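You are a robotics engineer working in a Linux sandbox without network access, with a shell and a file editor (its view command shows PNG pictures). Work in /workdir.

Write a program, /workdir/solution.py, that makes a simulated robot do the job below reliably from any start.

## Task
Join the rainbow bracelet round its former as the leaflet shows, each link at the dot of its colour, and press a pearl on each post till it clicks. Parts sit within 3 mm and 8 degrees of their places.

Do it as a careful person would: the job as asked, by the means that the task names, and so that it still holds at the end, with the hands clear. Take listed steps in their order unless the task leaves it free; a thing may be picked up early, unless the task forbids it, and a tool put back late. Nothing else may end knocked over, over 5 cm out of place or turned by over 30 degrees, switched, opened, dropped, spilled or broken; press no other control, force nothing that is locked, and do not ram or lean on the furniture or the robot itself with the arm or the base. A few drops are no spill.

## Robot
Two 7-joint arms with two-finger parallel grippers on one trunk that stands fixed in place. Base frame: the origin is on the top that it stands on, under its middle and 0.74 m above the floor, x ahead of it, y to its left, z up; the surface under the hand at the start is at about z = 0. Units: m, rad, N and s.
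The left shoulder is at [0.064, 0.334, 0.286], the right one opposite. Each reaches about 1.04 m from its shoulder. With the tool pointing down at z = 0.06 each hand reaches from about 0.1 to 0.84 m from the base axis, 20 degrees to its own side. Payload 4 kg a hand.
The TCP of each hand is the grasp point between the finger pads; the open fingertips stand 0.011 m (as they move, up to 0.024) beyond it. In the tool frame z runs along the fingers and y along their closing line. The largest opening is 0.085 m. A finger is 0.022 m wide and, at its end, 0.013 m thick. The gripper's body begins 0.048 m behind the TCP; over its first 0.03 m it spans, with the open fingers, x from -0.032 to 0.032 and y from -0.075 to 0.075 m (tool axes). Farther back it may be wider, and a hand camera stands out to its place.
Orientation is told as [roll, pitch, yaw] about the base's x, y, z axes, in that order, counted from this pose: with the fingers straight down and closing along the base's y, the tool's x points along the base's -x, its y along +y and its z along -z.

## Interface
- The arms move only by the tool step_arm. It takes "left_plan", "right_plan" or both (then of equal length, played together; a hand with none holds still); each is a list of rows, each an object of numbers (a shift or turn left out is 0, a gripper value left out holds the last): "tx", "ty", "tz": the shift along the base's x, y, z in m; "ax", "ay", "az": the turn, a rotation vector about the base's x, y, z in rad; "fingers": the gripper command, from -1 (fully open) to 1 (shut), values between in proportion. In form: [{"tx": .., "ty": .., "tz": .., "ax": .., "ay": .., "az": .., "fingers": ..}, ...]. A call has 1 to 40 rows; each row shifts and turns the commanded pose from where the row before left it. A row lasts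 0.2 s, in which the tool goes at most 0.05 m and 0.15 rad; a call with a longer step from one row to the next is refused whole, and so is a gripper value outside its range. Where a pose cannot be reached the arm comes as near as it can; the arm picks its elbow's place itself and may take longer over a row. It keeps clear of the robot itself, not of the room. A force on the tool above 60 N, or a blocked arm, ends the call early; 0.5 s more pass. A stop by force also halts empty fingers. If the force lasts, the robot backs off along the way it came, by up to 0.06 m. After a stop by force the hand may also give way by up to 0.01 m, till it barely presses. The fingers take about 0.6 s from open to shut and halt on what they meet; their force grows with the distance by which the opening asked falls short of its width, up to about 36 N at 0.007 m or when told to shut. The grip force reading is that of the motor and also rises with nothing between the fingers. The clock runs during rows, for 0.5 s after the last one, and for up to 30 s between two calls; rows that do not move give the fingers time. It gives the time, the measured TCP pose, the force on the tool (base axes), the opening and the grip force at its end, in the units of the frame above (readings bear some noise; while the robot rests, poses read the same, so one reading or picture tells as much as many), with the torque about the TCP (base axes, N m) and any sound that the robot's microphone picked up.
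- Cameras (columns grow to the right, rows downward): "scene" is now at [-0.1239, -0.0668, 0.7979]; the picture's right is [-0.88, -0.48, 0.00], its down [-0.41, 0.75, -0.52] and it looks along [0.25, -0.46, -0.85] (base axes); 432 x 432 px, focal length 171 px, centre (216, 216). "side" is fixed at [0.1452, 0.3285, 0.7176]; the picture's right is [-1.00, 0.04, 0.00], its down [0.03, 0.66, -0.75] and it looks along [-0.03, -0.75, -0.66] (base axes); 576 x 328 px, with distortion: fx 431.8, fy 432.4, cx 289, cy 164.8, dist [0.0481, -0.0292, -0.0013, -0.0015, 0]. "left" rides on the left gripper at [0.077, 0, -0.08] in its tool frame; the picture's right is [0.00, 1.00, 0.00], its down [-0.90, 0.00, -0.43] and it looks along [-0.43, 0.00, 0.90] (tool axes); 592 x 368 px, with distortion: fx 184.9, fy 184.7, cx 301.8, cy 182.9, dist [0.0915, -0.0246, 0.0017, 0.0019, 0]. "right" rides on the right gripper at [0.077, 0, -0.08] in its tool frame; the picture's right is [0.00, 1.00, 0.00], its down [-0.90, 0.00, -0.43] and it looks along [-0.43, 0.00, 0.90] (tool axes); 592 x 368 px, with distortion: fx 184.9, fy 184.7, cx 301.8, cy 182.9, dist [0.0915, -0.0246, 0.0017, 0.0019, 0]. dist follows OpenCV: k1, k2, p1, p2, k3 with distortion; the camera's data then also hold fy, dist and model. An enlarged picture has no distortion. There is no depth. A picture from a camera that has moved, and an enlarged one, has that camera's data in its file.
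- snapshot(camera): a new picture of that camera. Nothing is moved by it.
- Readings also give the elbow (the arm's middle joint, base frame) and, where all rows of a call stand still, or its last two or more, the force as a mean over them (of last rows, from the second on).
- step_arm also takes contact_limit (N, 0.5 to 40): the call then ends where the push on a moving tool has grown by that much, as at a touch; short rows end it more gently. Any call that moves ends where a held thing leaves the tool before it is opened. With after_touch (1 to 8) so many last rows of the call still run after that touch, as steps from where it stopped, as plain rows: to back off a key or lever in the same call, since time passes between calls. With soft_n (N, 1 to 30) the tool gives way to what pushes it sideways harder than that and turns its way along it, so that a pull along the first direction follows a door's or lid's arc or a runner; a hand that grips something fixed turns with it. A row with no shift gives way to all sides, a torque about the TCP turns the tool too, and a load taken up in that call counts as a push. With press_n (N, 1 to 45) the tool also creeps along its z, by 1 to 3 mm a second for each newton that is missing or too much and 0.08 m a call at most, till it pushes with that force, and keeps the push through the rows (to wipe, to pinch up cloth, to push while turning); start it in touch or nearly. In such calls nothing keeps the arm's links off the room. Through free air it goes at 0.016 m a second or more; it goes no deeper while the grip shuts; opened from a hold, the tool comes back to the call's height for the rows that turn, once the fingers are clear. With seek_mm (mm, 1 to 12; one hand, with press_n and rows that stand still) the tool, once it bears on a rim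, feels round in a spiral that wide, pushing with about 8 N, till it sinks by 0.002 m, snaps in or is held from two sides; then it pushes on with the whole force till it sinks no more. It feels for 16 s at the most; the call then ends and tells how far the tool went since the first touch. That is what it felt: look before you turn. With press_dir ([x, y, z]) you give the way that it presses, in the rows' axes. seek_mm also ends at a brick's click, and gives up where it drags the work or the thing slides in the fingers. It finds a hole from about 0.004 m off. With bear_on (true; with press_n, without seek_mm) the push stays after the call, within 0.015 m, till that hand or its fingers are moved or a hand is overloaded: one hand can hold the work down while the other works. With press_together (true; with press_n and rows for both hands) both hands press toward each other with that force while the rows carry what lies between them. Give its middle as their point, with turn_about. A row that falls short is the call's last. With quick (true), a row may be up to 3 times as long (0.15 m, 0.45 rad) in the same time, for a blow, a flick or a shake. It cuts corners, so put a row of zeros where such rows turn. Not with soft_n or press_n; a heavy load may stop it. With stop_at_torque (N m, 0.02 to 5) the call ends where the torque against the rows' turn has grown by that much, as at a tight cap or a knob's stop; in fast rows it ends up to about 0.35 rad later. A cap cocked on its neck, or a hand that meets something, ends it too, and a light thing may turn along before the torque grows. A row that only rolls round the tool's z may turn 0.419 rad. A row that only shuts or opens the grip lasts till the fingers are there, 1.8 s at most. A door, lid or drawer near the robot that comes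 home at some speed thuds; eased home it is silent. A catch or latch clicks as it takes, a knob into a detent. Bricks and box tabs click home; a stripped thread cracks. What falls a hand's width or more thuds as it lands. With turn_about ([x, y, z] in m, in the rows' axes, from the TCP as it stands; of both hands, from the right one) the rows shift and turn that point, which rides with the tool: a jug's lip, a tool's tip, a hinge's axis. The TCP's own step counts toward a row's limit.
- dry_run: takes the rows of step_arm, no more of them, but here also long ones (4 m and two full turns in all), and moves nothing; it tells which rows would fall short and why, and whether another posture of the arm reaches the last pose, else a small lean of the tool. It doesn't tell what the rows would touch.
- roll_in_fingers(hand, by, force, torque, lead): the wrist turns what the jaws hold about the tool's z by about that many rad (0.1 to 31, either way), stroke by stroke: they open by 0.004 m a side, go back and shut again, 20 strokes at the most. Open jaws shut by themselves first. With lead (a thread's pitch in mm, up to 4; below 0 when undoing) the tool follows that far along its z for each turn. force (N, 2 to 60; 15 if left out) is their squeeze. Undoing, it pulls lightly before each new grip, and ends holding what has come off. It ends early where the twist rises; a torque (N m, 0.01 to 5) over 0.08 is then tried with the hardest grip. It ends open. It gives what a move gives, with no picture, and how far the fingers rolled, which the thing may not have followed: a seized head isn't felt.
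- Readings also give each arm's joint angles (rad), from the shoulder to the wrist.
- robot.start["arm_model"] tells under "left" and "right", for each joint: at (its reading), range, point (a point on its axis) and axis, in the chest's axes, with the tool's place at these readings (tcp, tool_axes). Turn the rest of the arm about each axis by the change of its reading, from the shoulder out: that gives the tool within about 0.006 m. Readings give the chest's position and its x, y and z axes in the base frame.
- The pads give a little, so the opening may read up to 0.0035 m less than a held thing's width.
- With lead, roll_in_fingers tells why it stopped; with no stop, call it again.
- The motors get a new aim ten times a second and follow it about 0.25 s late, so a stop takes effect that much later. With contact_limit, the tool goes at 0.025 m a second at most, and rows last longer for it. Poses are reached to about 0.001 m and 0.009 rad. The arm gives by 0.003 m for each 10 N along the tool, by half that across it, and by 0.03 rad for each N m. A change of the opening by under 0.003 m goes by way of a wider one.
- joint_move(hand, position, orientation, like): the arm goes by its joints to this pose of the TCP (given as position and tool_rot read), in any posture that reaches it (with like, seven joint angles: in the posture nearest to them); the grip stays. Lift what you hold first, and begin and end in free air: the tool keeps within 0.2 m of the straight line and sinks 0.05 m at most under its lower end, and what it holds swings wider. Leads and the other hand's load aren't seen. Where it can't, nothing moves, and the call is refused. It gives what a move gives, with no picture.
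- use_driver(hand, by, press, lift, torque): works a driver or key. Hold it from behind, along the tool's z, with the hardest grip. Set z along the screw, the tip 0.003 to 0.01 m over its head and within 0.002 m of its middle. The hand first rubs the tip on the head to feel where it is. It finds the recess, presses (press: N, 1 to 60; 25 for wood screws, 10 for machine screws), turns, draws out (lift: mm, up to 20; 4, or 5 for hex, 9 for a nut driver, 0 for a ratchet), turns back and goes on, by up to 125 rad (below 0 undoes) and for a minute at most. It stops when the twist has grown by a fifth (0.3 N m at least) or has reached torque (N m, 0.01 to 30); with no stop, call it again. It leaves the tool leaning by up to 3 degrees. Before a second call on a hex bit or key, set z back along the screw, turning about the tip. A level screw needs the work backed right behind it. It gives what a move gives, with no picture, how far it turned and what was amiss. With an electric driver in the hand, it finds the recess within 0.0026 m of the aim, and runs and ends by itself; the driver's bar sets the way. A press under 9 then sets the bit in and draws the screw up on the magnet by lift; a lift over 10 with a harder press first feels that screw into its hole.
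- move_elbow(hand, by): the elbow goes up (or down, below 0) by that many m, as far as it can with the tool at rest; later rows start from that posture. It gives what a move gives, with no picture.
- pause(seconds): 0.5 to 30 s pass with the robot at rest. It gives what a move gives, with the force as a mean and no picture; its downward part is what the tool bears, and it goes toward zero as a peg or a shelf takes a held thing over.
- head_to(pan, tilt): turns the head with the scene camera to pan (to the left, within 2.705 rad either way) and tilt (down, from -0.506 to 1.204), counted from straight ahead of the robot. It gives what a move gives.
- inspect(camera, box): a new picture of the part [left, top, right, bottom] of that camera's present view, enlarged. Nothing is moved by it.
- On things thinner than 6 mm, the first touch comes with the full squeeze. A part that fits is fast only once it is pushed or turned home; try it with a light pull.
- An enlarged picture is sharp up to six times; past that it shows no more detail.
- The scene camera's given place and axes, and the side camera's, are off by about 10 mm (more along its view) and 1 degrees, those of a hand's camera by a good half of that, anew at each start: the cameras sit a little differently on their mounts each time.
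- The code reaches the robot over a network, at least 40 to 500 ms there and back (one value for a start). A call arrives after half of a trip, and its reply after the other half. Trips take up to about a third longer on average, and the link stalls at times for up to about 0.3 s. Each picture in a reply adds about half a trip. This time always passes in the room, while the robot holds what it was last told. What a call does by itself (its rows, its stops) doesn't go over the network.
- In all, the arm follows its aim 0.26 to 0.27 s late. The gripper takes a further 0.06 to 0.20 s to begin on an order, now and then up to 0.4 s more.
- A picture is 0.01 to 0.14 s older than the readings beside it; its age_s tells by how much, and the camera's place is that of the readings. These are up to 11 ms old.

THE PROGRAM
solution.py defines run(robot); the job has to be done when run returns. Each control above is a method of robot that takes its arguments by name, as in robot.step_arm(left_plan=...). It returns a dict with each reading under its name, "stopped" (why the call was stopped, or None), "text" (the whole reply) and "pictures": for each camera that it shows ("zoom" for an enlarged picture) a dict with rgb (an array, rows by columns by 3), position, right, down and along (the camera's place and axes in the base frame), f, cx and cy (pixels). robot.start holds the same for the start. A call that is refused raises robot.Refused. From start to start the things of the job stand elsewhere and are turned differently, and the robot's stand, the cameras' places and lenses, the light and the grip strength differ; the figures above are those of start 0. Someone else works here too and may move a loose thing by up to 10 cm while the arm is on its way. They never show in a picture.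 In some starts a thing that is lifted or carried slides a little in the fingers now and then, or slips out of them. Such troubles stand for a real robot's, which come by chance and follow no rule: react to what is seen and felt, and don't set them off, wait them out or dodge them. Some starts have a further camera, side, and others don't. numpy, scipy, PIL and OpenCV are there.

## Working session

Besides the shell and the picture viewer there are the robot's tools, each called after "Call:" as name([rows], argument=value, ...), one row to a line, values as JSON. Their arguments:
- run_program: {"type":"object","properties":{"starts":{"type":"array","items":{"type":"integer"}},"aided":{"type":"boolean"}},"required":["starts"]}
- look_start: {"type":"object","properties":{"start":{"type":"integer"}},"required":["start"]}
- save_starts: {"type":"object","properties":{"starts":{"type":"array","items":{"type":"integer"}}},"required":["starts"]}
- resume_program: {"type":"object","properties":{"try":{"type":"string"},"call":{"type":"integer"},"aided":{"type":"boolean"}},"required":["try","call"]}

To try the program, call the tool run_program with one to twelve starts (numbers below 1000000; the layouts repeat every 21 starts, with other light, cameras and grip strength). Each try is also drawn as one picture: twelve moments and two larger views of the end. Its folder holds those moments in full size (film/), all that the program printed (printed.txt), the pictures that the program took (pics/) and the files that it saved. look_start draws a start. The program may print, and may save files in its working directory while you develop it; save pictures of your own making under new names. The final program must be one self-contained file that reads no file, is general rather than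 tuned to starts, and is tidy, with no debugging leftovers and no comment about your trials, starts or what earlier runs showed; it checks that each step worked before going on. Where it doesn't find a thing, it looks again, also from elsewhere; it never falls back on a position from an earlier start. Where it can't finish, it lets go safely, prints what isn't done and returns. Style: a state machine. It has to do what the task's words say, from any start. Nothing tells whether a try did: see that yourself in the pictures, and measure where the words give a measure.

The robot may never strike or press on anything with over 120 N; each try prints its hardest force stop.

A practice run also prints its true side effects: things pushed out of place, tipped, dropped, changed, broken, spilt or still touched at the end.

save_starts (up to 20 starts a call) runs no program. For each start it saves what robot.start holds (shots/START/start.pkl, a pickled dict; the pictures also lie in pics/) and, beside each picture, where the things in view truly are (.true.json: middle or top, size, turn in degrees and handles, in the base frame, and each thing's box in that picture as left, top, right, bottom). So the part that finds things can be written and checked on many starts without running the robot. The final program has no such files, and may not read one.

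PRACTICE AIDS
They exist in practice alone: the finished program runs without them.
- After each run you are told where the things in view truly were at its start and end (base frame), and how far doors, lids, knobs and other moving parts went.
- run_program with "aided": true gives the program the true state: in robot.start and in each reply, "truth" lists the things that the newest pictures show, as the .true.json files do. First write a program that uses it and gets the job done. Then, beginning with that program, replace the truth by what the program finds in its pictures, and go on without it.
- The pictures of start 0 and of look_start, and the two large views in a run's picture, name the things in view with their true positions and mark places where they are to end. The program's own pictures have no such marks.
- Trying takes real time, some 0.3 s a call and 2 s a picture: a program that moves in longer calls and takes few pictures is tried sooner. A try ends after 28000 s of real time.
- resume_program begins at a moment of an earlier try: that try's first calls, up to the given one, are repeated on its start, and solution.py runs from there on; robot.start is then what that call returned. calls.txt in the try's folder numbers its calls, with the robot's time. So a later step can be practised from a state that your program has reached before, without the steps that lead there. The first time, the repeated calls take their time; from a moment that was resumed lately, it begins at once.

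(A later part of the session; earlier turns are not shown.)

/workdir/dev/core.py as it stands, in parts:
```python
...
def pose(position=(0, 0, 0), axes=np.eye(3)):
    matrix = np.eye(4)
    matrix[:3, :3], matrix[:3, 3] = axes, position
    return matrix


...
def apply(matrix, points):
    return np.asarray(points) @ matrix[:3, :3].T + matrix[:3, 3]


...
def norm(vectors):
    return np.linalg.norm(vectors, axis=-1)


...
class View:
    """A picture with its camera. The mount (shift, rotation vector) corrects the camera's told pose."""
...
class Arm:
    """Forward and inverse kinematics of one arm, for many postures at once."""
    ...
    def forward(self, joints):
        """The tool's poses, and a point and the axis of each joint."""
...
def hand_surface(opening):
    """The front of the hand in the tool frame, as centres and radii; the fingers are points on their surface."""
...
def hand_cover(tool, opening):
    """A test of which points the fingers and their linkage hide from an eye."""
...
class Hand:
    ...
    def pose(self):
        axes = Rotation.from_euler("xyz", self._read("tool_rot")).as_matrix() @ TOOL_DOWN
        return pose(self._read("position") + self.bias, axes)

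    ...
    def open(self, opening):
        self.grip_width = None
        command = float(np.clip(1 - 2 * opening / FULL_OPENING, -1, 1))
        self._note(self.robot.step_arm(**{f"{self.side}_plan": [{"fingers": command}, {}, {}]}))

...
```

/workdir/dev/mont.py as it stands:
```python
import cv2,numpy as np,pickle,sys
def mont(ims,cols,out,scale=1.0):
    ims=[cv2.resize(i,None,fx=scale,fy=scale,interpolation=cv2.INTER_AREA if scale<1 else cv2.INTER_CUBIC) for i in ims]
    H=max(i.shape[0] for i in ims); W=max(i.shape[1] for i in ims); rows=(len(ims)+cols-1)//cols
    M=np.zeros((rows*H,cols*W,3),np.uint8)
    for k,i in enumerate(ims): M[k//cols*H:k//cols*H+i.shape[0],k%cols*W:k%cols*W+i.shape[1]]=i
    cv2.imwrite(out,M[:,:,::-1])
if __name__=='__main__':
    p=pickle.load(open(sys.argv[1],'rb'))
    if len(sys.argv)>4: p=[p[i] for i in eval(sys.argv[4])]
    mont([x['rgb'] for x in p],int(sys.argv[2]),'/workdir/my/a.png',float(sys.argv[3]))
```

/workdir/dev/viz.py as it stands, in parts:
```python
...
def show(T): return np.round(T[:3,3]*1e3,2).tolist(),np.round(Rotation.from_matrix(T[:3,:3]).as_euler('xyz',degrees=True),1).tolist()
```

```bash
cd /workdir && ls runs/026_start62 runs/026_start62/film | head -40; cat dev/viz.py | head -60; sed -n 88,100p runs/026_start62/calls.txt | cut -c1-250
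```

```text
runs/026_start62:
calls.txt
data.pkl
film
film.png
log.txt
pics
printed.txt
solution.py

runs/026_start62/film:
00_0s.png
01_14s.png
02_45s.png
03_85s.png
04_134s.png
05_170s.png
06_238s.png
07_299s.png
08_384s.png
09_549s.png
10_682s.png
11_822s.png
from core import *
from mont import mont
def draw(view,kind,T,hidden=None,im=None,col=(0,255,0)):
    im=view.rgb.copy() if im is None else im
    P=apply(T,shape_of(kind).contour(apply(inverse(T),view.eye))[0])
    if hidden is not None: P=P[~hidden(P,view.eye)]
    for u in view.project(P): cv2.circle(im,(int(u[0]*16),int(u[1]*16)),12,col,-1,cv2.LINE_AA,4)
    return im
def show(T): return np.round(T[:3,3]*1e3,2).tolist(),np.round(Rotation.from_matrix(T[:3,:3]).as_euler('xyz',degrees=True),1).tolist()
88 237.4 s step_arm
89 240.6 s joint_move
90 242.7 s joint_move
91 243.9 s pause
92 244.2 s inspect
93 249.4 s step_arm
94 252.4 s step_arm
95 253.6 s pause
96 253.9 s inspect
97 256.4 s step_arm
98 257.7 s step_arm
99 258.9 s pause
100 259.2 s inspect
```

View /workdir/runs/026_start62/film.png

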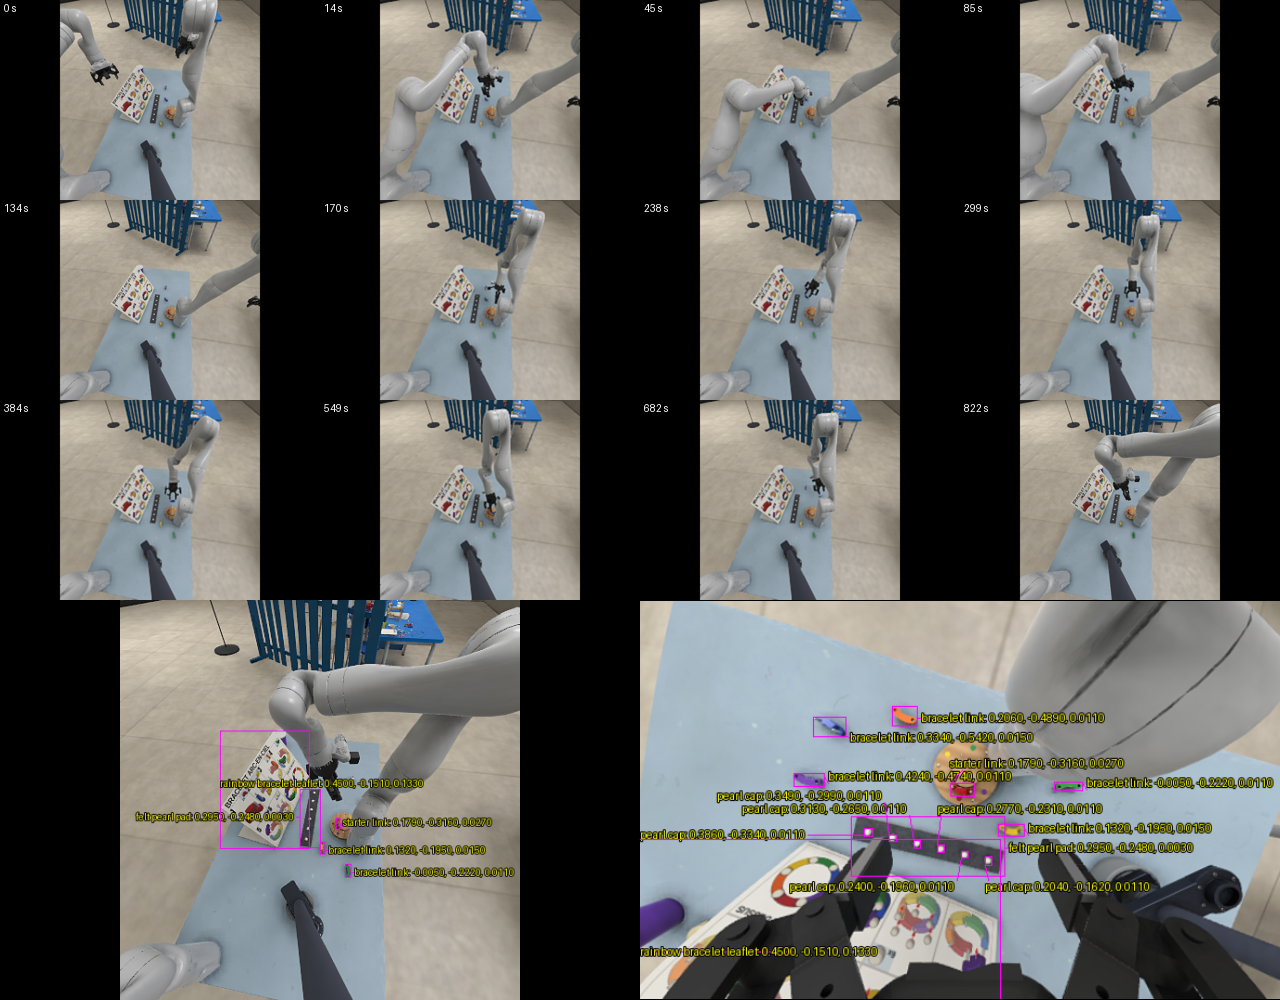

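```bash
cd /workdir && for s in 41 33 54; do echo == $s; grep -v "identify" runs/026_start$s/log.txt | cut -c1-170 | awk '/plan right/{f=1} f{print; n++} n>34{exit}' | grep -E "plan|feel|fingers|ring|calib"; done; cat dev/data.py; cat dev/mont.py
```

```text
== 41
  81.7 c48   plan right seat w41 tilt 5 lean 40 drop 0 cost 6.61 25.8s
 183.3 c79   calibrated [-2.4 -4.1 10.   3.2 -1.5  5.5] (155.8 -339.9 13.0 | 0.0 0.0 45.3) 0.15
 183.3 c79   plan right seat w41 tilt 0 lean 40 drop 0 cost 6.13 23.7s
 220.8 c85   feel 4.0 reached True off [ 0.1 -0.  -0.2] [ 0.1  0.2 -0.1] F [0.  0.  0.2] open 53.3
 231.0 c91   in fingers moved [-0.2  0.2 -0.2] [ 0.1 -0.2 -0.2] open 40.8 v28 [0.76]
 234.3 c92   feel 4.0 reached False off [ 0.7  0.1 32. ] [-0.2 -0.1  0.1] F [ 0.6  0.3 -0.9] open 40.8
 237.6 c95   in fingers moved [-0. -0.  0.] [-0.2  0.2 -0.1] open 40.8 v29 [0.75]
 240.9 c96   feel 4.0 reached False off [ 0.6  0.2 33.8] [-0.  -0.  -0.2] F [ 1.2  0.4 -1. ] open 40.8
 243.9 c99   in fingers moved [-0.  0.  0.] [ 0.  -0.2 -0. ] open 40.8 v30 [0.75]
 249.6 c100   feel 4.0 reached False off [-1.1  0.2  3.8] [0.2 0.3 0.2] F [-0.1  0.7  1. ] open 40.8
 254.9 c104   ring re 0.3/-0.2 bl 0.6/-0.2 [31] 0.77 0.59 0.3s
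 254.9 c104   plan right seat w41 tilt 0 lean 40 drop 0 cost 2.46 3.9s
 271.0 c110   feel 4.0 reached True off [ 0.2 -0.1  0. ] [ 0.2 -0.1  0.1] F [-0.1  0.2  0.7] open 53.1
== 33
  99.4 c55   plan right seat w41 tilt 5 lean 40 drop 0 cost 7.36 11.0s
 185.9 c86   calibrated [ 0.6  0.2 -2.4  2.  -0.9  5.5] (155.6 -339.7 12.5 | 0.0 0.0 44.8) 0.11
 185.9 c86   plan right seat w41 tilt 5 lean 40 drop 0 cost 7.17 10.8s
 211.5 c92   feel 4.0 reached True off [-0.5  0.2 -0.8] [-0.2 -0.2  0.2] F [-0.3 -0.6  0.2] open 52.9
 221.4 c97   in fingers moved [-0.6 -0.1 -0.6] [-0.4 -0.1  0.4] open 40.9 v31 [0.74]
 227.3 c98   feel 4.0 reached False off [-0.4 -0.2  4.2] [-0.  -0.4  0. ] F [ 0.3 -0.9  1.3] open 40.9
 232.5 c102   ring re 0.3/-0.4 bl 0.4/-0.2 [32] 0.77 0.62 0.3s
 232.5 c102   plan left seat w14 tilt 0 lean 10 drop 0 cost 2.38 5.8s
 247.9 c105   plan left seat w14 tilt 0 lean 10 drop 0 cost 2.39 3.0s
 273.2 c114   feel 4.0 reached True off [0.3 0.8 0.5] [-0.2 -0.   0.2] F [-0.2  0.3 -0.7] open 26.4
== 54
  70.3 c46   plan right STAGE (215.0 -559.3 0.0 | 0.0 0.0 120.0) w41 tilt 0 lean 50 drop 0 cost 8.23 11.5s
 162.8 c77   calibrated [-5.4 -1.5  7.6 -9.5  1.5  6. ] (155.5 -339.8 12.5 | 0.0 0.0 44.9) 0.16
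 162.8 c77   plan right seat w41 tilt 5 lean 40 drop 0 cost 7.33 11.5s
 190.9 c83   feel 4.0 reached True off [-0.4 -0.1  0.2] [ 0.1 -0.  -0.1] F [ 0.1 -0.4  0.5] open 53.5
 200.6 c88   in fingers moved [-0.2 -0.3  0.2] [ 0.4 -0.1 -0.3] open 40.9 v27 [0.78]
 206.2 c89   feel 4.0 reached False off [-1.3  0.1  4.1] [-0.1  0.  -0.2] F [-0.4  0.8  0.2] open 40.9
 211.7 c93   ring re 0.9/-0.1 bl 0.5/0.3 [28] 0.80 0.63 0.3s
 211.7 c93   plan right seat w41 tilt 0 lean 40 drop 0 cost 3.03 6.8s
 231.7 c99   feel 4.0 reached True off [0.2 0.2 0.3] [-0.3  0.   0.2] F [-0.1 -0.6 -0.2] open 52.4
 246.4 c106   in fingers moved [-0.2 -0.3  0.4] [ 0.2  0.3 -0.1] open 41.0 v30 [0.86]
 251.7 c107   feel 4.0 reached False off [0.  0.4 4.4] [ 0.1  0.  -0.1] F [0.3 0.  0.7] open 41.0
 256.6 c111   ring re 1.1/-0.2 bl 0.3/0.1 ye 0.8/-0.2 [31] 0.72 0.74 0.84 0.4s
from viz import *
import pickle,glob
def mkview(d,mount=np.zeros(6)):
    T=d['told']; v=View(dict(rgb=d['rgb'],right=T[:3,0],down=T[:3,1],along=T[:3,2],position=T[:3,3],f=d['focal'][0],fy=d['focal'][1],cx=d['centre'][0]+.5,cy=d['centre'][1]+.5,dist=d['dist']),mount)
    v.tool=d['tool'] if 'tool' in d else v.told@inverse(pose((.077,0,-.0803),CAMERA_AXES)); v.screens=[hand_cover(v.tool,d['opening'])]; return v
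def runs(n='019'): return [(int(f.split('start')[1].split('/')[0]),pickle.load(open(f,'rb'))) for f in sorted(glob.glob(f'/workdir/runs/{n}_start*/data.pkl'))]
import cv2,numpy as np,pickle,sys
def mont(ims,cols,out,scale=1.0):
    ims=[cv2.resize(i,None,fx=scale,fy=scale,interpolation=cv2.INTER_AREA if scale<1 else cv2.INTER_CUBIC) for i in ims]
    H=max(i.shape[0] for i in ims); W=max(i.shape[1] for i in ims); rows=(len(ims)+cols-1)//cols
    M=np.zeros((rows*H,cols*W,3),np.uint8)
    for k,i in enumerate(ims): M[k//cols*H:k//cols*H+i.shape[0],k%cols*W:k%cols*W+i.shape[1]]=i
    cv2.imwrite(out,M[:,:,::-1])
if __name__=='__main__':
    p=pickle.load(open(sys.argv[1],'rb'))
    if len(sys.argv)>4: p=[p[i] for i in eval(sys.argv[4])]
    mont([x['rgb'] for x in p],int(sys.argv[2]),'/workdir/my/a.png',float(sys.argv[3]))
```

```bash
cd /workdir/dev && cat > load.py <<'E'
from viz import *
import pickle
def load(n,s):
    D=pickle.load(open(f'/workdir/runs/{n}_start{s}/data.pkl','rb')); V=[]
    for d in D['views']:
        T=d['told']; rgb=cv2.imdecode(d['png'],1)
        v=View(dict(rgb=rgb,right=T[:3,0],down=T[:3,1],along=T[:3,2],position=T[:3,3],f=d['focal'][0],fy=d['focal'][1],cx=d['centre'][0]+.5,cy=d['centre'][1]+.5,dist=d['dist']),d['mount'])
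        v.tool=d['tool']; v.screens=[hand_cover(v.tool,d['opening'])]; v.d=d; V.append(v)
    return V,D['fits']
E
cat > t17.py <<'E'
from load import *
ims=[]
for s,ids in ((62,[30,31,33,52]),(41,[28]),(33,[31]),(54,[27])):
    V,F=load('026',s)
    for i in ids:
        v=V[i]; T=v.tool; c,r=hand_surface(round(v.d['opening'],4)); P=apply(T,c); g=norm(P[:,:2]-[0.060,-0.330])-0.046-r
        k=g.argmin(); print(s,i,show(T),'gap',round(g[k]*1e3,1),np.round(c[k]*1e3),np.round(P[k]*1e3), 'tool z',np.round(T[:3,2],2))
        ims.append(v.rgb)
mont(ims[:6],3,'/workdir/my/a.png',0.8)
E
python3 t17.py
```

```text
62 30 ([151.53, -337.28, 94.38], [179.6, 40.0, -14.0]) gap 22.0 [-11.  20.  23.] [ 124. -352.   84.] tool z [-0.63  0.15 -0.77]
62 31 ([153.38, -337.11, 95.19], [-179.2, 40.4, -14.3]) gap 23.2 [-11.  20.  23.] [ 126. -351.   85.] tool z [-0.62  0.17 -0.76]
62 33 ([147.89, -337.67, 94.52], [179.6, 40.5, -13.7]) gap 18.7 [-11.  20.  23.] [ 121. -352.   85.] tool z [-0.63  0.15 -0.76]
62 52 ([152.58, -337.53, 91.41], [-179.6, -40.1, 166.1]) gap 21.8 [ 80.   0. -90.] [ 150. -336.  212.] tool z [-0.63  0.15 -0.76]
41 28 ([152.21, -337.09, 93.75], [-179.7, 39.8, -14.6]) gap 22.2 [-11.  20.  23.] [ 125. -351.   83.] tool z [-0.62  0.17 -0.77]
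33 31 ([154.45, -337.36, 92.64], [179.8, 45.3, -15.4]) gap 23.3 [-11.  20.  23.] [ 126. -351.   85.] tool z [-0.69  0.19 -0.7 ]
54 27 ([153.68, -337.68, 92.25], [-179.9, 45.4, -15.2]) gap 22.7 [-11.  20.  23.] [ 125. -351.   84.] tool z [-0.69  0.19 -0.7 ]
```

View /workdir/my/a.png

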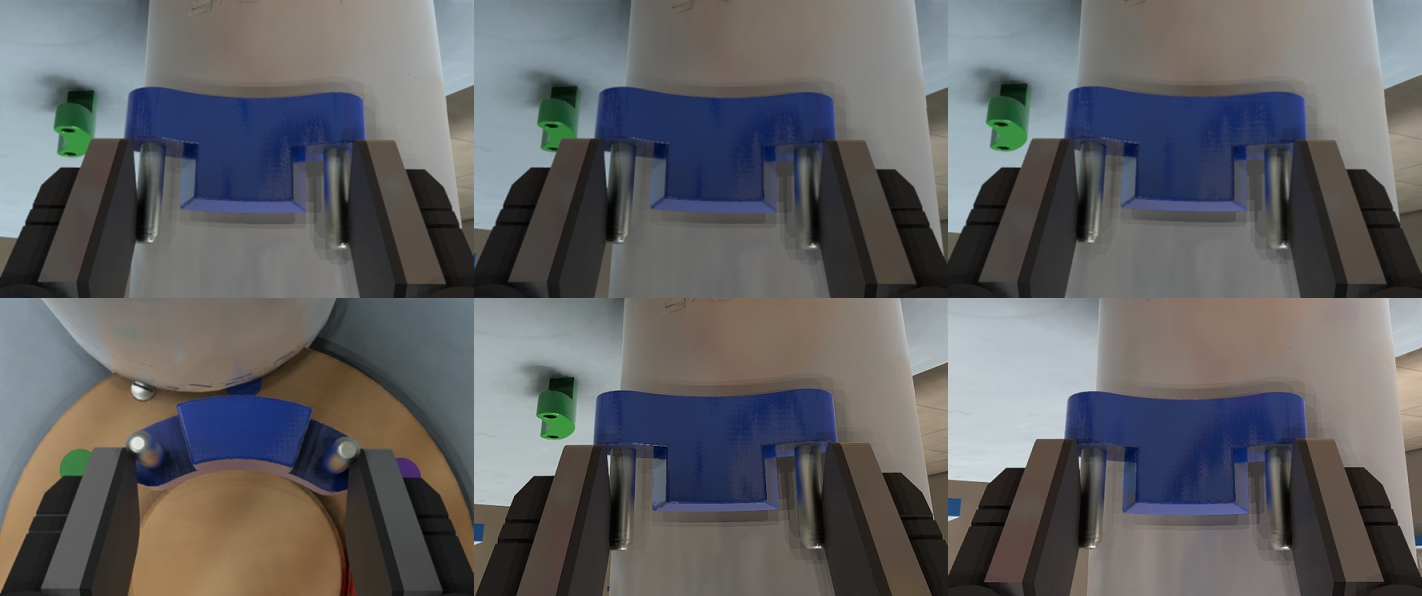

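```bash
cd /workdir && for s in 41 54 33; do echo == $s; grep -v "identify" runs/026_start$s/log.txt | cut -c1-210 | awk '/drop 4/{f=1} f{print; n++} n>44{exit}' | grep -vE "CARRY|ALIGN|APPROACH|PICK|CHOOSE|RELEASE|again"; done
```

```text
== 41
 449.4 c191   plan left seat w13 tilt 13 lean 10 drop 4 cost 6.85 71.0s
 449.4 c191 CHANGE_HANDS r pearl 5
 488.1 c194 TAKE_OVER l pearl 5
 488.1 c194   plan left seat w13 tilt 13 lean 10 drop 4 cost 7.12 74.1s
 544.2 c204   feel 4.0 reached True off [ 0.  -0.  -0.9] [ 0.1 -0.2 -0. ] F [ 0.  -0.4 -0.3] open 25.6
 545.9 c205   gripped 12.9
 553.6 c210   in fingers moved [-0.9 -0.2 -0.1] [0.  0.1 0. ] open 12.9 v50 [0.76]
 553.6 c211   ring re 0.5/0.0 ye 0.6/-0.2 bl 0.3/-0.1 [51] 0.70 0.78 0.57 0.5s
 553.6 c211 SET_DOWN l pearl 5
 558.2 c212   feel 4.0 reached True off [ 0.2 -0.3 -1.4] [0.2 0.1 0. ] F [-0.7 -1.7  0.3] open 12.9
 562.0 c214 INSPECT l pearl 5
 563.1 c216   ring re 0.3/0.1 bl 0.4/0.1 ye 0.3/-0.0 or 0.3/0.2 gr 0.7/-0.5 pu 0.6/-0.4 pe 0.8/0.7 [52] 0.71 0.59 0.77 0.84 0.67 0.67 0.94 1.1s
 563.1 c216 PRESS_ON l pearl 5
 571.8 c219   feel 4.0 reached False off [ 0.4 -0.3  5.9] [-0.2 -0.1 -0.2] F [0.7 0.5 1.3] open 0.0
 574.0 c220   feel 14.0 reached False off [ 1.1 -1.4 11.3] [-0.6  0.5  0.1] F [ 1.5  2.1 14.2] open 0.0
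 577.3 c221   feel 25.0 reached False off [ 2.1 -3.2 24.6] [-0.9  1.2 -0.3] F [0.3 1.3 3.6] open 0.0
 577.3 c221   !! Hindered the pearl did not click
 577.3 c221 RECOVER l pearl 5
 580.5 c223 INSPECT_CLOSELY l pearl 5
 597.3 c231   ring re 0.3/-0.1 bl 0.5/-0.2 ye 0.4/-0.1 or 0.3/0.1 gr 0.4/-0.3 pu 0.2/0.1 pe 0.2/1.1 [53, 54] 0.69 0.63 0.76 0.83 0.63 0.72 0.97 1.9s
 597.3 c231 PRESS_ON l pearl 5
 613.7 c235   feel 4.0 reached False off [ 0.3 -0.3  4.3] [-0.   0.1  0.3] F [-0.3  0.7  1. ] open 0.0
 613.7 c236     < step_arm stopped:  heard: snap
 616.0 c236   feel 14.0 reached False off [ 0.9 -1.5 12.9] [-0.4  0.4 -0.2] F [0.  1.1 2.6] open 0.0
 618.3 c237 SEARCH l pearl 6
 630.9 c247   plan left seat w13 tilt 0 lean -60 drop 0 cost 3.15 58.8s
 679.5 c254   feel 4.0 reached True off [-0.2  0.2 -0.3] [ 0.3  0.  -0.1] F [-0.9 -0.6 -0.3] open 25.4
 681.1 c255   gripped 12.5
 699.2 c261   in fingers moved [ 0.3 -0.1 -0.2] [ 0.  -1.1  0. ] open 12.8 v62 [0.82]
== 54
 402.3 c178   plan left seat w13 tilt 13 lean 10 drop 4 cost 7.04 69.5s
 402.3 c178 CHANGE_HANDS r pearl 5
 442.1 c182 TAKE_OVER l pearl 5
 442.1 c182   plan left seat w13 tilt 13 lean 10 drop 4 cost 7.24 64.5s
 499.1 c193   feel 4.0 reached True off [ 0.3 -0.1  0.3] [-0.  -0.1  0.1] F [ 0.8  0.7 -0.2] open 25.8
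 500.8 c194   gripped 12.9
 507.9 c199   in fingers moved [ 0.4  0.2 -0.3] [-0.1 -0.6  0. ] open 12.9 v47 [0.81]
 507.9 c200   ring re 0.3/0.2 ye 0.1/-0.1 bl 0.4/0.3 [48] 0.68 0.76 0.60 0.5s
 507.9 c200 SET_DOWN l pearl 5
 512.8 c201   feel 4.0 reached True off [-0.1 -0.1 -0.4] [ 0.1 -0.1 -0.2] F [-0.2 -0.6  0. ] open 12.9
 516.5 c203 INSPECT l pearl 5
 517.7 c205   ring re 0.4/0.4 bl 0.2/0.4 ye 0.2/-0.3 or 0.3/0.5 gr 1.0/-0.3 pu 0.6/-0.4 pe 0.6/0.7 [49] 0.67 0.59 0.80 0.82 0.64 0.73 0.93 1.0s
 517.7 c205 PRESS_ON l pearl 5
 526.4 c208   feel 4.0 reached False off [ 0.7 -0.4  5. ] [ 0.1 -0.1 -0. ] F [-0.4 -0.3  0.7] open 0.0
 528.8 c209   feel 14.0 reached False off [ 1.1 -1.1 11.9] [-0.4  0.4 -0.1] F [0.8 0.3 1.9] open 0.0
 531.8 c210   feel 25.0 reached False off [ 3.1 -2.4 18.1] [-0.3  0.4 -0.1] F [-0.2  0.2  0.3] open 0.0
 531.8 c210   !! Hindered the pearl did not click
 531.8 c210 RECOVER l pearl 5
 535.2 c212 INSPECT_CLOSELY l pearl 5
 552.1 c220   ring re 0.6/0.3 bl 0.8/-0.4 ye 0.7/-0.4 or 0.6/-0.3 gr 1.1/-0.8 pu 0.9/0.0 pe 0.9/0.8 [50, 51] 0.66 0.62 0.71 0.81 0.61 0.67 0.97 2.0s
 552.1 c220 PRESS_ON l pearl 5
 552.1 c220   !! Hindered the fingertips can't get at the pearl
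 552.1 c220 RECOVER l pearl 5
 557.1 c222 INSPECT_CLOSELY l pearl 5
 572.5 c230   ring re 0.3/1.0 bl 0.5/0.2 ye 0.4/0.0 or 0.4/0.4 gr 0.7/-0.6 pu 0.6/0.4 pe 0.5/1.1 [52, 53] 0.65 0.61 0.68 0.80 0.59 0.67 0.96 1.7s
 572.5 c230 PRESS_ON l pearl 5
 572.5 c230   !! Hindered the fingertips can't get at the pearl
 572.5 c230 RECOVER l pearl 5
 577.2 c232 INSPECT_CLOSELY l pearl 5
 592.9 c240   ring re 0.5/0.9 bl 0.6/-0.2 ye 0.6/-0.2 or 0.6/-0.1 gr 0.9/-0.8 pu 0.9/0.3 pe 0.8/0.8 [54, 55] 0.66 0.62 0.71 0.82 0.61 0.68 0.96 1.8s
 592.9 c240 PRESS_ON l pearl 5
 592.9 c240   !! Hindered the fingertips can't get at the pearl
 592.9 c240 RECOVER l pearl 5
 597.7 c242 INSPECT_CLOSELY l pearl 5
== 33
 684.1 c322   plan left seat w13 tilt 13 lean 10 drop 4 cost 6.86 61.1s
 684.1 c322 CHANGE_HANDS r pearl 5
 724.1 c326 TAKE_OVER l pearl 5
 724.1 c326   plan left seat w13 tilt 13 lean 10 drop 4 cost 6.97 57.5s
 780.0 c337   feel 4.0 reached True off [ 0.9 -0.3  0.2] [-0.   0.2  0.1] F [-0.2 -0.3 -0.5] open 25.0
 781.8 c338   gripped 12.3
 788.9 c343   in fingers moved [ 0.   0.  -0.2] [ 0.  -0.5 -0. ] open 12.3 v98 [0.85]
 788.9 c344   ring re 0.4/0.0 ye 0.4/-0.2 bl 0.3/0.0 [99] 0.71 0.79 0.61 0.4s
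 788.9 c344 SET_DOWN l pearl 5
 793.9 c345   feel 4.0 reached True off [1.1 0.5 0.8] [-0.1  0.2 -0. ] F [-0.4  0.5 -0.2] open 12.3
 797.9 c347 INSPECT l pearl 5
 799.1 c349   ring re 0.3/0.1 bl 0.1/0.0 ye 0.3/-0.0 or 0.2/0.5 gr 0.5/-0.2 pu 0.5/-0.3 pe 0.9/0.7 [100] 0.72 0.62 0.79 0.85 0.62 0.68 0.95 1.0s
 799.1 c349 PRESS_ON l pearl 5
 808.0 c352   feel 4.0 reached False off [ 0.7 -0.2  5. ] [-0.1  0.1 -0. ] F [ 0.1 -0.5  1. ] open 0.0
 810.5 c353   feel 14.0 reached False off [ 1.  -1.4 11.7] [-0.6  0.4 -0.2] F [0.2 0.2 1.2] open 0.0
 814.0 c354   feel 25.0 reached False off [ 5.2 -1.3 15. ] [-0.6  0.6  0. ] F [1.5 1.1 1.2] open 0.0
 814.0 c354   !! Hindered the pearl did not click
 814.0 c354 RECOVER l pearl 5
 817.7 c356 INSPECT_CLOSELY l pearl 5
 834.5 c364   ring re 0.5/0.3 bl 0.4/0.3 ye 0.3/0.6 or 0.6/0.7 gr 0.5/0.2 pu 0.5/0.7 pe 0.5/1.5 [101, 102] 0.66 0.64 0.76 0.84 0.64 0.73 0.97 1.7s
 834.5 c364 PRESS_ON l pearl 5
 851.3 c368   feel 4.0 reached False off [ 0.2 -0.5  4. ] [-0.   0.1 -0.1] F [0.1 0.4 1.1] open 0.1
 853.7 c369   feel 14.0 reached False off [ 1.9 -1.8 12.6] [-0.6  0.4 -0.1] F [-0.6  0.6  2.6] open 0.1
 853.7 c370     < step_arm stopped: stopped in row 12 (left hand): the force on the tool passed its limit at 60 N (the readings are from after the stop); the commanded pose is now the measured one
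 856.6 c370   feel 25.0 reached False off [ 3.9 -0.8 14.9] [-0.5  0.7  0.2] F [1.2 1.5 1.7] open 0.1
 856.6 c370   !! Hindered the pearl did not click
 856.6 c370 RECOVER l pearl 5
 860.1 c372 INSPECT_CLOSELY l pearl 5
 877.1 c380   ring re 0.6/0.2 bl 0.6/-0.0 ye 0.4/0.3 or 0.7/0.4 gr 0.8/-0.1 pu 0.6/0.3 pe 0.4/1.2 [103, 104] 0.68 0.65 0.77 0.83 0.63 0.74 0.97 1.7s
 877.1 c380 PRESS_ON l pearl 5
 893.9 c384   feel 4.0 reached False off [ 0.5 -0.8  4.6] [-0.  -0.2 -0. ] F [-1.5  1.1  0.8] open 0.2
 893.9 c385     < step_arm stopped:  heard: snap
 896.2 c385   feel 14.0 reached False off [ 0.9 -1.7 12.6] [-0.5  0.4 -0. ] F [0.7 0.4 2.1] open 0.2
 898.1 c386 SEARCH l pearl 6
```

```bash
cd /workdir/dev && cat off.py && cat > t18.py <<'E'
from core import *
import pickle
for n in (0,12,20):
    s=pickle.load(open(f'/workdir/shots/{n}/start.pkl','rb'))
    chest=pose(s['chest position'],np.array(s['chest axes']).T)
    for side in ('left','right'):
        a=Arm(s['arm_model'][side],chest)
        print(n,side,'at',np.round(a.known,2),np.round(a.points[:2]*1e3,1).tolist(), np.round(a.axes[0],2))
        for q in (-2.2,0,0.72):
            T,P,H=a.forward(np.array([[q,.5,0,1.5,0,1.1,0]])); print('   q1',q,np.round(P[0,1]*1e3,1),np.round(P[0,3]*1e3))
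E
python3 t18.py; cat ko3.py | head -60
```

```text
"""offline scene helper"""
from core import *
import pickle
class FakeRobot:
    class Refused(Exception): pass
    def __init__(s,n): s.start=pickle.load(open(f'/workdir/shots/{n}/start.pkl','rb'))
def make(n,centre,red,seated=('red',),leaflet=None):
    job=Job(FakeRobot(n)); sc=job.scene
    sc.former=pose((*centre,DISC_HEIGHT),rotation([0,0,red*DEG]))
    sc.leaflet=leaflet if leaflet is not None else pose((centre[0]+0.2,centre[1]+0.2,0),rotation([0,0,45*DEG]))
    for c in seated: sc.links[c].pose,sc.links[c].seated=seat_of(sc.former,c),True
    return job
0 left at [ 0.72  0.6  -0.09  0.85  0.05  1.69  2.35] [[60.0, 330.0, 157.5], [63.5, 334.0, 285.8]] [ 0.  0. -1.]
   q1 -2.2 [ 55.7 326.9 285.8] [-63. 490. 655.]
   q1 0 [ 60.  335.3 285.8] [262. 335. 655.]
   q1 0.72 [ 63.5 334.  285.8] [215. 201. 655.]
0 right at [ 0.46  0.36  1.09  1.77 -0.34  1.22 -2.42] [[60.0, -330.0, 157.5], [62.4, -334.8, 285.8]] [0. 0. 1.]
   q1 -2.2 [  55.6 -326.9  285.8] [ -63. -490.  655.]
   q1 0 [  60.  -335.4  285.8] [ 262. -335.  655.]
   q1 0.72 [  63.6 -334.   285.8] [ 215. -201.  655.]
12 left at [ 0.64  0.7  -0.4   0.97  0.26  1.51  2.17] [[60.0, 330.2, 157.4], [63.2, 334.5, 285.7]] [ 0.  0. -1.]
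   q1 -2.2 [ 55.6 327.1 285.7] [-63. 490. 655.]
   q1 0 [ 60.  335.6 285.7] [262. 336. 655.]
   q1 0.72 [ 63.5 334.3 285.7] [215. 201. 655.]
12 right at [ 0.04  0.32  0.74  1.38 -0.22  1.52 -2.46] [[60.2, -329.8, 157.4], [60.4, -335.2, 285.7]] [0. 0. 1.]
   q1 -2.2 [  55.9 -326.6  285.7] [ -63. -490.  655.]
   q1 0 [  60.2 -335.2  285.7] [ 262. -335.  655.]
   q1 0.72 [  63.8 -333.9  285.7] [ 215. -201.  655.]
20 left at [ 0.73  0.61 -0.1   0.83  0.06  1.7   2.34] [[60.0, 329.9, 157.6], [63.6, 333.9, 285.9]] [ 0.  0. -1.]
   q1 -2.2 [ 55.6 326.8 285.9] [-63. 490. 655.]
   q1 0 [ 60.  335.3 285.9] [262. 335. 655.]
   q1 0.72 [ 63.6 333.9 285.9] [215. 201. 655.]
20 right at [-0.1   0.51  0.66  1.31 -0.31  1.42 -2.4 ] [[60.0, -330.1, 157.6], [59.5, -335.4, 285.9]] [0. 0. 1.]
   q1 -2.2 [  55.7 -327.   285.9] [ -63. -490.  655.]
   q1 0 [  60.  -335.4  285.9] [ 262. -335.  655.]
   q1 0.72 [  63.5 -334.1  285.9] [ 215. -201.  655.]
import sys,re,pickle; sys.path.insert(0,'/workdir/dev')
from core import *
def rows_of(S): return [dict(zip(('tx','ty','tz','ax','ay','az'),np.concatenate(difference(a,b)).tolist())) for a,b in zip(S,S[1:])]
def run(robot):
    job=Job(robot); L,R=job.hands; sc,pl=job.scene,job.planner; out=[]
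    rng=np.random.default_rng(int(abs(robot.start['left_position'][0]*1e4+robot.start['right_position'][1]*1e5+robot.start['pictures']['scene']['rgb'].sum())))
    for h in (L,R):
        if h.pose[2,3]<0.34: h.rise(0.34-h.pose[2,3])
    lf=[x for x in robot.start['truth'] if 'leaflet' in x['name']][0]; sc.leaflet=pose([*lf['centre'][:2],0],rotation([0,0,(lf['yaw']+90)*DEG]))@shift(x=-0.0965)
    foot=R.arm.foot
    def reach(h,az,ax,z,op):
        c,r=hand_balls(round(op,3)); ds=np.arange(0.3,0.03,-0.002)
        T=np.array([pose(foot+polar(d,az,z),ax) for d in ds]); g=(sc.robot_distance(carried(T,c),h)-r).min(1)
        return ds[np.argmax(g<0)] if (g<0).any() else None
    for h,o in ((L,R),(R,L)):
        job.park(o); n=0
        while n<(14 if h is L else 7):
            az,yaw,lean,op=rng.uniform(-50,100)*DEG,rng.uniform(0,360)*DEG,rng.uniform(-60,60)*DEG,rng.choice([0.014,0.022,0.041,0.05,0.056])
            d=reach(h,az,tool_axes(yaw,lean),0.04,op)
            if d is None or d>0.16: continue
            q,c=h.arm.solve(pose(foot+polar(d+0.03,az,0.12),tool_axes(yaw,lean))[None])
            if c[0]>2: continue
            h.open(op)
            if sc.travel_gaps(h,q)[0]<0.02: continue
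            try: h.swing(pl.route(h,q[0]))
            except Exception as e: print(e); continue
            n+=1
            for k in range(9):
                a,y,l,z=az+rng.uniform(-25,25)*DEG,yaw+rng.uniform(-25,25)*DEG,np.clip(lean+rng.uniform(-15,15)*DEG,-60*DEG,60*DEG),rng.uniform(0.025,0.1)
                ax=tool_axes(y,l); d=reach(h,a,ax,z,op)
                if d is None or d>0.22: continue
                P=lambda d: pose(foot+polar(d,a,z),ax)
                S=[h.aim,P(d+0.05)]+[P(d+0.04-0.002*k) for k in range(39)]
                t=robot.dry_run(**{h.side+'_plan':rows_of(S)})['text']
                m=re.search(r'fall short: row (\d+)',t); k=int(m.group(1)) if m else 41
                out.append(dict(side=h.side,az=a,yaw=y,lean=l,z=z,opening=h.opening,k=k,ok=S[k-1],bad=S[min(k,40)],joints=h.joints,other=o.joints,text=t[:600]))
            pickle.dump(out,open('ko.pkl','wb'))
```

```bash
cd /workdir && for s in 25 35 37 29 41 54 33; do echo == $s; grep -A1 -E "SET_DOWN|PICK" runs/026_start$s/log.txt | grep -E "SET_DOWN|PICK|feel" | paste - - | awk '{$1="";$2=""; print}' | sed -E 's/ +/ /g' | grep -E "reached False" | cut -c1-150 | grep -vE "off \[ ?-?[0-9.]+ +-?[0-9.]+ +[345]\.[0-9]? ?\]"; done; grep -v identify runs/026_start33/log.txt | sed -n '/^ 232.5 c102 CHOOSE/,/^ 560/p' | cut -c1-180 | grep -vE "CARRY|ALIGN|APPROACH|PICK|CHOOSE|RELEASE|SET_DOWN" | head -90
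```

```text
== 25
== 35
 SET_DOWN l pearl 1 621.7 c260 feel 4.0 reached False off [0.7 0. 9.9] [-0.2 0.2 0.2] F [-0.8 0.3 1.4] open 12.8
== 37
== 29
 SET_DOWN r green link 217.4 c110 feel 4.0 reached False off [-0.2 0. 2.8] [ 0. -0. -0.2] F [-0.3 0.9 -0.1] open 13.9
== 41
 SET_DOWN r blue link 234.3 c92 feel 4.0 reached False off [ 0.7 0.1 32. ] [-0.2 -0.1 0.1] F [ 0.6 0.3 -0.9] open 40.8
 SET_DOWN r blue link 240.9 c96 feel 4.0 reached False off [ 0.6 0.2 33.8] [-0. -0. -0.2] F [ 1.2 0.4 -1. ] open 40.8
 SET_DOWN l pearl 4 760.2 c284 feel 4.0 reached False off [ 0.6 -0.5 6. ] [-0.3 -0. 0. ] F [ 0.4 -0.1 1. ] open 12.6
== 54
 SET_DOWN l pearl 3 1000.0 c410 feel 4.0 reached False off [ 0.4 -0.7 6.3] [ 0.2 -0. 0.1] F [ 0.2 -0.3 0.7] open 12.8
== 33
 SET_DOWN r orange link 425.9 c184 feel 4.0 reached False off [ 0.3 -0.2 6.3] [-0.1 -0.1 0. ] F [0.3 0.1 0. ] open 47.5
 SET_DOWN r orange link 434.1 c189 feel 4.0 reached False off [-1. 0.2 6.3] [ 0.1 -0. 0.2] F [-0.3 -0.4 1. ] open 47.5
 SET_DOWN r orange link 442.4 c194 feel 4.0 reached False off [0.2 0.4 6.4] [ 0.2 -0.1 0.1] F [0. 0.5 0.3] open 47.5
 SET_DOWN r orange link 450.8 c199 feel 4.0 reached False off [1.1 0. 6.2] [-0.2 0.2 -0.1] F [0.1 0. 0.9] open 47.5
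 SET_DOWN r orange link 458.9 c204 feel 4.0 reached False off [-0.8 -0.1 6.8] [ 0.2 -0.1 0.1] F [-0.3 -0.3 0.2] open 47.5
 SET_DOWN r orange link 467.1 c209 feel 4.0 reached False off [ 0.6 -0.4 6.3] [ 0.2 -0.2 0.1] F [-0.1 -0.7 0.8] open 47.5
 232.5 c102   plan left seat w14 tilt 0 lean 10 drop 0 cost 2.38 5.8s
 232.5 c102 CHANGE_HANDS r yellow link
 247.9 c105 TAKE_OVER l yellow link
 247.9 c105   plan left seat w14 tilt 0 lean 10 drop 0 cost 2.39 3.0s
 269.5 c113   again (114.9 -154.0 0.1 | 0.1 0.0 71.7) was (114.8 -153.6 0.1 | -0.1 0.0 71.7) v33 [0.81]
 273.2 c114   feel 4.0 reached True off [0.3 0.8 0.5] [-0.2 -0.   0.2] F [-0.2  0.3 -0.7] open 26.4
 274.9 c115   gripped 13.6
 277.2 c117     < joint_move stopped: stopped (left hand): the held thing left the tool; the commanded pose is now the measured one
 282.9 c117   !! Hindered the part has slipped from its grip
 282.9 c117 RECOVER l yellow link
 285.4 c119 INSPECT_CLOSELY l yellow link
 303.1 c127   ring re 0.5/-0.5 bl 0.3/-0.4 [34, 35] 0.72 0.74 0.5s
 303.1 c127 SEARCH l yellow link
 316.9 c143   plan left seat w14 tilt 0 lean 10 drop 0 cost 3.48 5.7s
 336.2 c148   again (180.2 -165.5 0.0 | 0.1 -0.0 134.8) was (180.8 -165.3 0.1 | -0.0 -0.3 134.8) v47 [0.83]
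 339.9 c149   feel 4.0 reached True off [-0.3  0.7  0.5] [ 0.1  0.  -0.1] F [-0.7 -0.5 -0.2] open 26.4
 341.4 c150   gripped 13.6
 355.1 c155   in fingers moved [-0.2 -0.5  0.9] [-0.3 -0.7  0.2] open 13.5 v48 [0.79]
 360.7 c156   feel 4.0 reached False off [-0.5 -0.   3.3] [-0.1  0.1 -0. ] F [-0.4  0.   1.3] open 13.5
 364.8 c158 INSPECT l yellow link
 366.0 c160   ring re 0.3/-0.4 bl 0.4/-0.2 ye 0.2/-0.6 [49] 0.69 0.60 0.79 0.4s
 366.0 c160   plan right seat w48 tilt 0 lean 50 drop 12 cost 2.31 2.6s
 366.0 c160 CHANGE_HANDS l orange link
 390.9 c168 TAKE_OVER r orange link
 390.9 c168   plan right seat w48 tilt 0 lean 50 drop 12 cost 2.31 1.6s
 406.2 c175   again (219.8 -492.1 -0.1 | -0.2 -0.0 50.1) was (220.6 -491.2 0.1 | -0.0 0.2 50.0) v50 [0.93]
 409.7 c176   feel 4.0 reached True off [ 0.2 -0.4  0.2] [-0.   0.3  0. ] F [-0.8  0.8 -0.4] open 60.5
 411.4 c177   gripped 48.1
 421.0 c182   in fingers moved [ 0.4 -0.8 -0.6] [-0.7  2.5 -0.7] open 47.5 v51 [0.86]
 421.0 c183   ring re 0.9/-0.5 ye 0.7/-0.0 bl 0.5/-0.2 [52] 0.80 0.81 0.59 0.5s
 425.9 c184   feel 4.0 reached False off [ 0.3 -0.2  6.3] [-0.1 -0.1  0. ] F [0.3 0.1 0. ] open 47.5
 429.2 c187   in fingers moved [ 0.1 -0.1 -0.1] [0.1 0.1 0.2] open 47.5 v53 [0.85]
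 429.2 c188   ring re 1.0/-0.8 ye 1.0/-0.1 bl 0.6/-0.2 [54] 0.80 0.82 0.59 0.4s
 434.1 c189   feel 4.0 reached False off [-1.   0.2  6.3] [ 0.1 -0.   0.2] F [-0.3 -0.4  1. ] open 47.5
 437.4 c192   in fingers moved [ 0.1 -0.  -0.1] [0.4 0.1 0.1] open 47.5 v55 [0.85]
 437.4 c193   ring re 1.1/-0.6 ye 1.4/0.0 bl 0.8/-0.0 [56] 0.81 0.81 0.59 0.5s
 442.4 c194   feel 4.0 reached False off [0.2 0.4 6.4] [ 0.2 -0.1  0.1] F [0.  0.5 0.3] open 47.5
 445.7 c197   in fingers moved [ 0.  -0.  -0.1] [ 0.1 -0.   0.2] open 47.5 v57 [0.85]
 445.7 c198   ring re 1.1/-0.6 ye 1.2/0.1 bl 0.5/-0.0 [58] 0.81 0.83 0.59 0.4s
 450.8 c199   feel 4.0 reached False off [1.1 0.  6.2] [-0.2  0.2 -0.1] F [0.1 0.  0.9] open 47.5
 454.1 c202   in fingers moved [ 0. -0. -0.] [ 0. -0.  0.] open 47.5 v59 [0.84]
 454.1 c203   ring re 1.3/-0.5 ye 1.2/0.2 bl 0.6/0.1 [60] 0.80 0.80 0.58 0.4s
 458.9 c204   feel 4.0 reached False off [-0.8 -0.1  6.8] [ 0.2 -0.1  0.1] F [-0.3 -0.3  0.2] open 47.5
 462.2 c207   in fingers moved [ 0. -0. -0.] [0. 0. 0.] open 47.5 v61 [0.84]
 462.2 c208   ring re 1.3/-0.7 ye 1.4/-0.1 bl 0.4/-0.1 [62] 0.81 0.80 0.58 0.4s
 467.1 c209   feel 4.0 reached False off [ 0.6 -0.4  6.3] [ 0.2 -0.2  0.1] F [-0.1 -0.7  0.8] open 47.5
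 469.2 c210 LET_GO r orange link
 476.6 c212   feel 4.0 reached False off [ 0.1  0.3 32.8] [-0.1 -0.  -0. ] F [-0.4  0.2  0.8] open 47.5
 478.1 c213 RECOVER r orange link
 482.2 c215 INSPECT_CLOSELY r orange link
 501.2 c223   ring re 0.2/-0.1 bl 0.2/-0.1 ye 0.4/-0.1 [63, 64] 0.76 0.74 0.84 0.7s
 501.2 c223 SEARCH r orange link
 527.9 c246   examine pearl (128.8 -309.8 17.0 | -48.7 75.5 -127.7) v78 [0.59 0.68 0.67 0.54 0.61 0.67 0.68 0.65]
 539.7 c251   plan right seat w48 tilt 0 lean 30 drop 12 cost 2.32 1.7s
 549.7 c256   again (256.9 -400.8 -0.5 | 0.1 -0.2 22.0) was (258.1 -400.8 0.1 | 0.2 -0.1 22.3) v81 [0.91]
 553.8 c257   feel 4.0 reached True off [ 0.2 -0.  -0.1] [ 0. -0. -0.] F [ 0.1 -1.2 -0.6] open 59.9
 555.3 c258   gripped 47.8
 561.0 c262   in fingers moved [-0.7 -0.1  0. ] [-0.3  0.1 -0.1] open 47.8 v82 [0.90]
 561.0 c263   ring re 0.2/-0.3 ye 0.4/-0.2 bl 0.2/-0.1 [63, 64, 83] 0.75 0.82 0.67 1.0s
 566.8 c264   feel 4.0 reached True off [-0.3 -0.8 -0.4] [-0.3 -0.   0.2] F [ 0.7 -0.9  0.2] open 47.8
 570.4 c266 INSPECT r orange link
 571.6 c268   ring re 0.5/-0.5 bl 0.5/-0.3 ye 0.5/-0.3 or 0.6/-0.2 [84] 0.77 0.61 0.81 0.88 0.6s
 571.6 c268   plan right STAGE (255.2 -399.5 0.2 | 0.0 0.0 -150.0) w48 tilt 0 lean 40 drop 0 cost 4.80 4.2s
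 585.2 c273   again (111.3 -213.2 -0.1 | 0.2 0.2 -135.0) was (112.9 -212.2 0.1 | -0.1 -0.1 -135.1) v85 [0.88]
 588.7 c274   feel 4.0 reached True off [-0.3  0.   1.1] [-0.   0.3 -0.1] F [ 0.3  0.1 -0.8] open 60.1
 590.4 c275   gripped 48.1
 599.3 c280   in fingers moved [ 0.6 -0.2  0.5] [-0.  -0.  -0.1] open 48.1 v86 [0.85]
 605.7 c281   feel 4.0 reached False off [ 1. -1.  4.] [0.2 0.  0.1] F [-0.3  0.3  0.1] open 48.1
 610.0 c283   plan right seat w14 tilt 0 lean 40 drop 0 cost 3.51 2.2s
 617.9 c287   again (256.0 -398.3 -0.4 | -0.3 -0.2 -149.9) was (255.2 -399.5 0.2 | 0.0 0.0 -150.0) v87 [0.88]
 621.6 c288   feel 4.0 reached True off [-0.4  0.1 -0.3] [-0.2 -0.3  0.1] F [ 0.6 -1.2  0.1] open 26.4
 623.3 c289   gripped 14.0
 631.2 c294   in fingers moved [-0.8 -0.3 -0.8] [ 3.2 -0.2  0.9] open 14.0 v88 [0.75]
 631.2 c295   ring re 0.6/-0.5 ye 0.6/-0.4 bl 0.4/-0.3 [89] 0.68 0.86 0.70 0.4s
 637.6 c296   feel 4.0 reached False off [-0.7  0.3  3.7] [ 0.2 -0.1 -0.1] F [1.1 0.3 1. ] open 14.0
 641.9 c298 INSPECT r green link
 643.1 c300   ring re 0.6/-0.5 bl 0.4/-0.0 ye 0.5/-0.1 or 1.0/-0.7 gr 0.6/-0.3 [90] 0.69 0.66 0.84 0.84 0.74 0.7s
 643.1 c300   plan right seat w14 tilt 0 lean 50 drop 0 cost 1.93 1.5s
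 654.2 c305   again (324.4 -566.1 -0.2 | 0.3 -0.1 64.4) was (325.1 -568.2 -0.0 | 0.2 -0.1 64.0) v91 [0.88]
 657.9 c306   feel 4.0 reached True off [ 0.6 -0.2 -0.2] [ 0.1 -0.1 -0.1] F [-0.2 -0.3 -0.4] open 25.8
 659.6 c307   gripped 14.0
 669.4 c312   in fingers moved [-0.7  0.1  0.5] [ 0.1  2.6 -0.1] open 14.0 v92 [0.85]
 669.4 c313   ring re 0.8/0.1 ye 0.7/0.1 bl 0.5/0.1 [90, 93] 0.72 0.74 0.62 0.9s
 669.4 c313 REPLAN r purple link
 673.4 c316   in fingers moved [-0.1  0.1  0.1] [-0.1  0.  -0.1] open 14.0 v94 [0.83]
 673.4 c317   ring re 0.8/0.3 ye 0.7/0.1 bl 0.7/0.2 [90, 95] 0.72 0.74 0.62 0.9s
 679.0 c318   feel 4.0 reached True off [ 0.6 -0.2  0.1] [-0.   0.1  0. ] F [-0.8 -0.5 -0.3] open 14.0
 682.9 c320 INSPECT r purple link
 684.1 c322   ring re 0.8/0.0 bl 0.5/0.1 ye 1.2/0.1 or 1.3/0.2 gr 1.5/0.1 pu 0.7/0.1 [96] 0.78 0.60 0.64 0.71 0.58 0.68 0.9s
 684.1 c322   plan left seat w13 tilt 13 lean 10 drop 4 cost 6.86 61.1s
```

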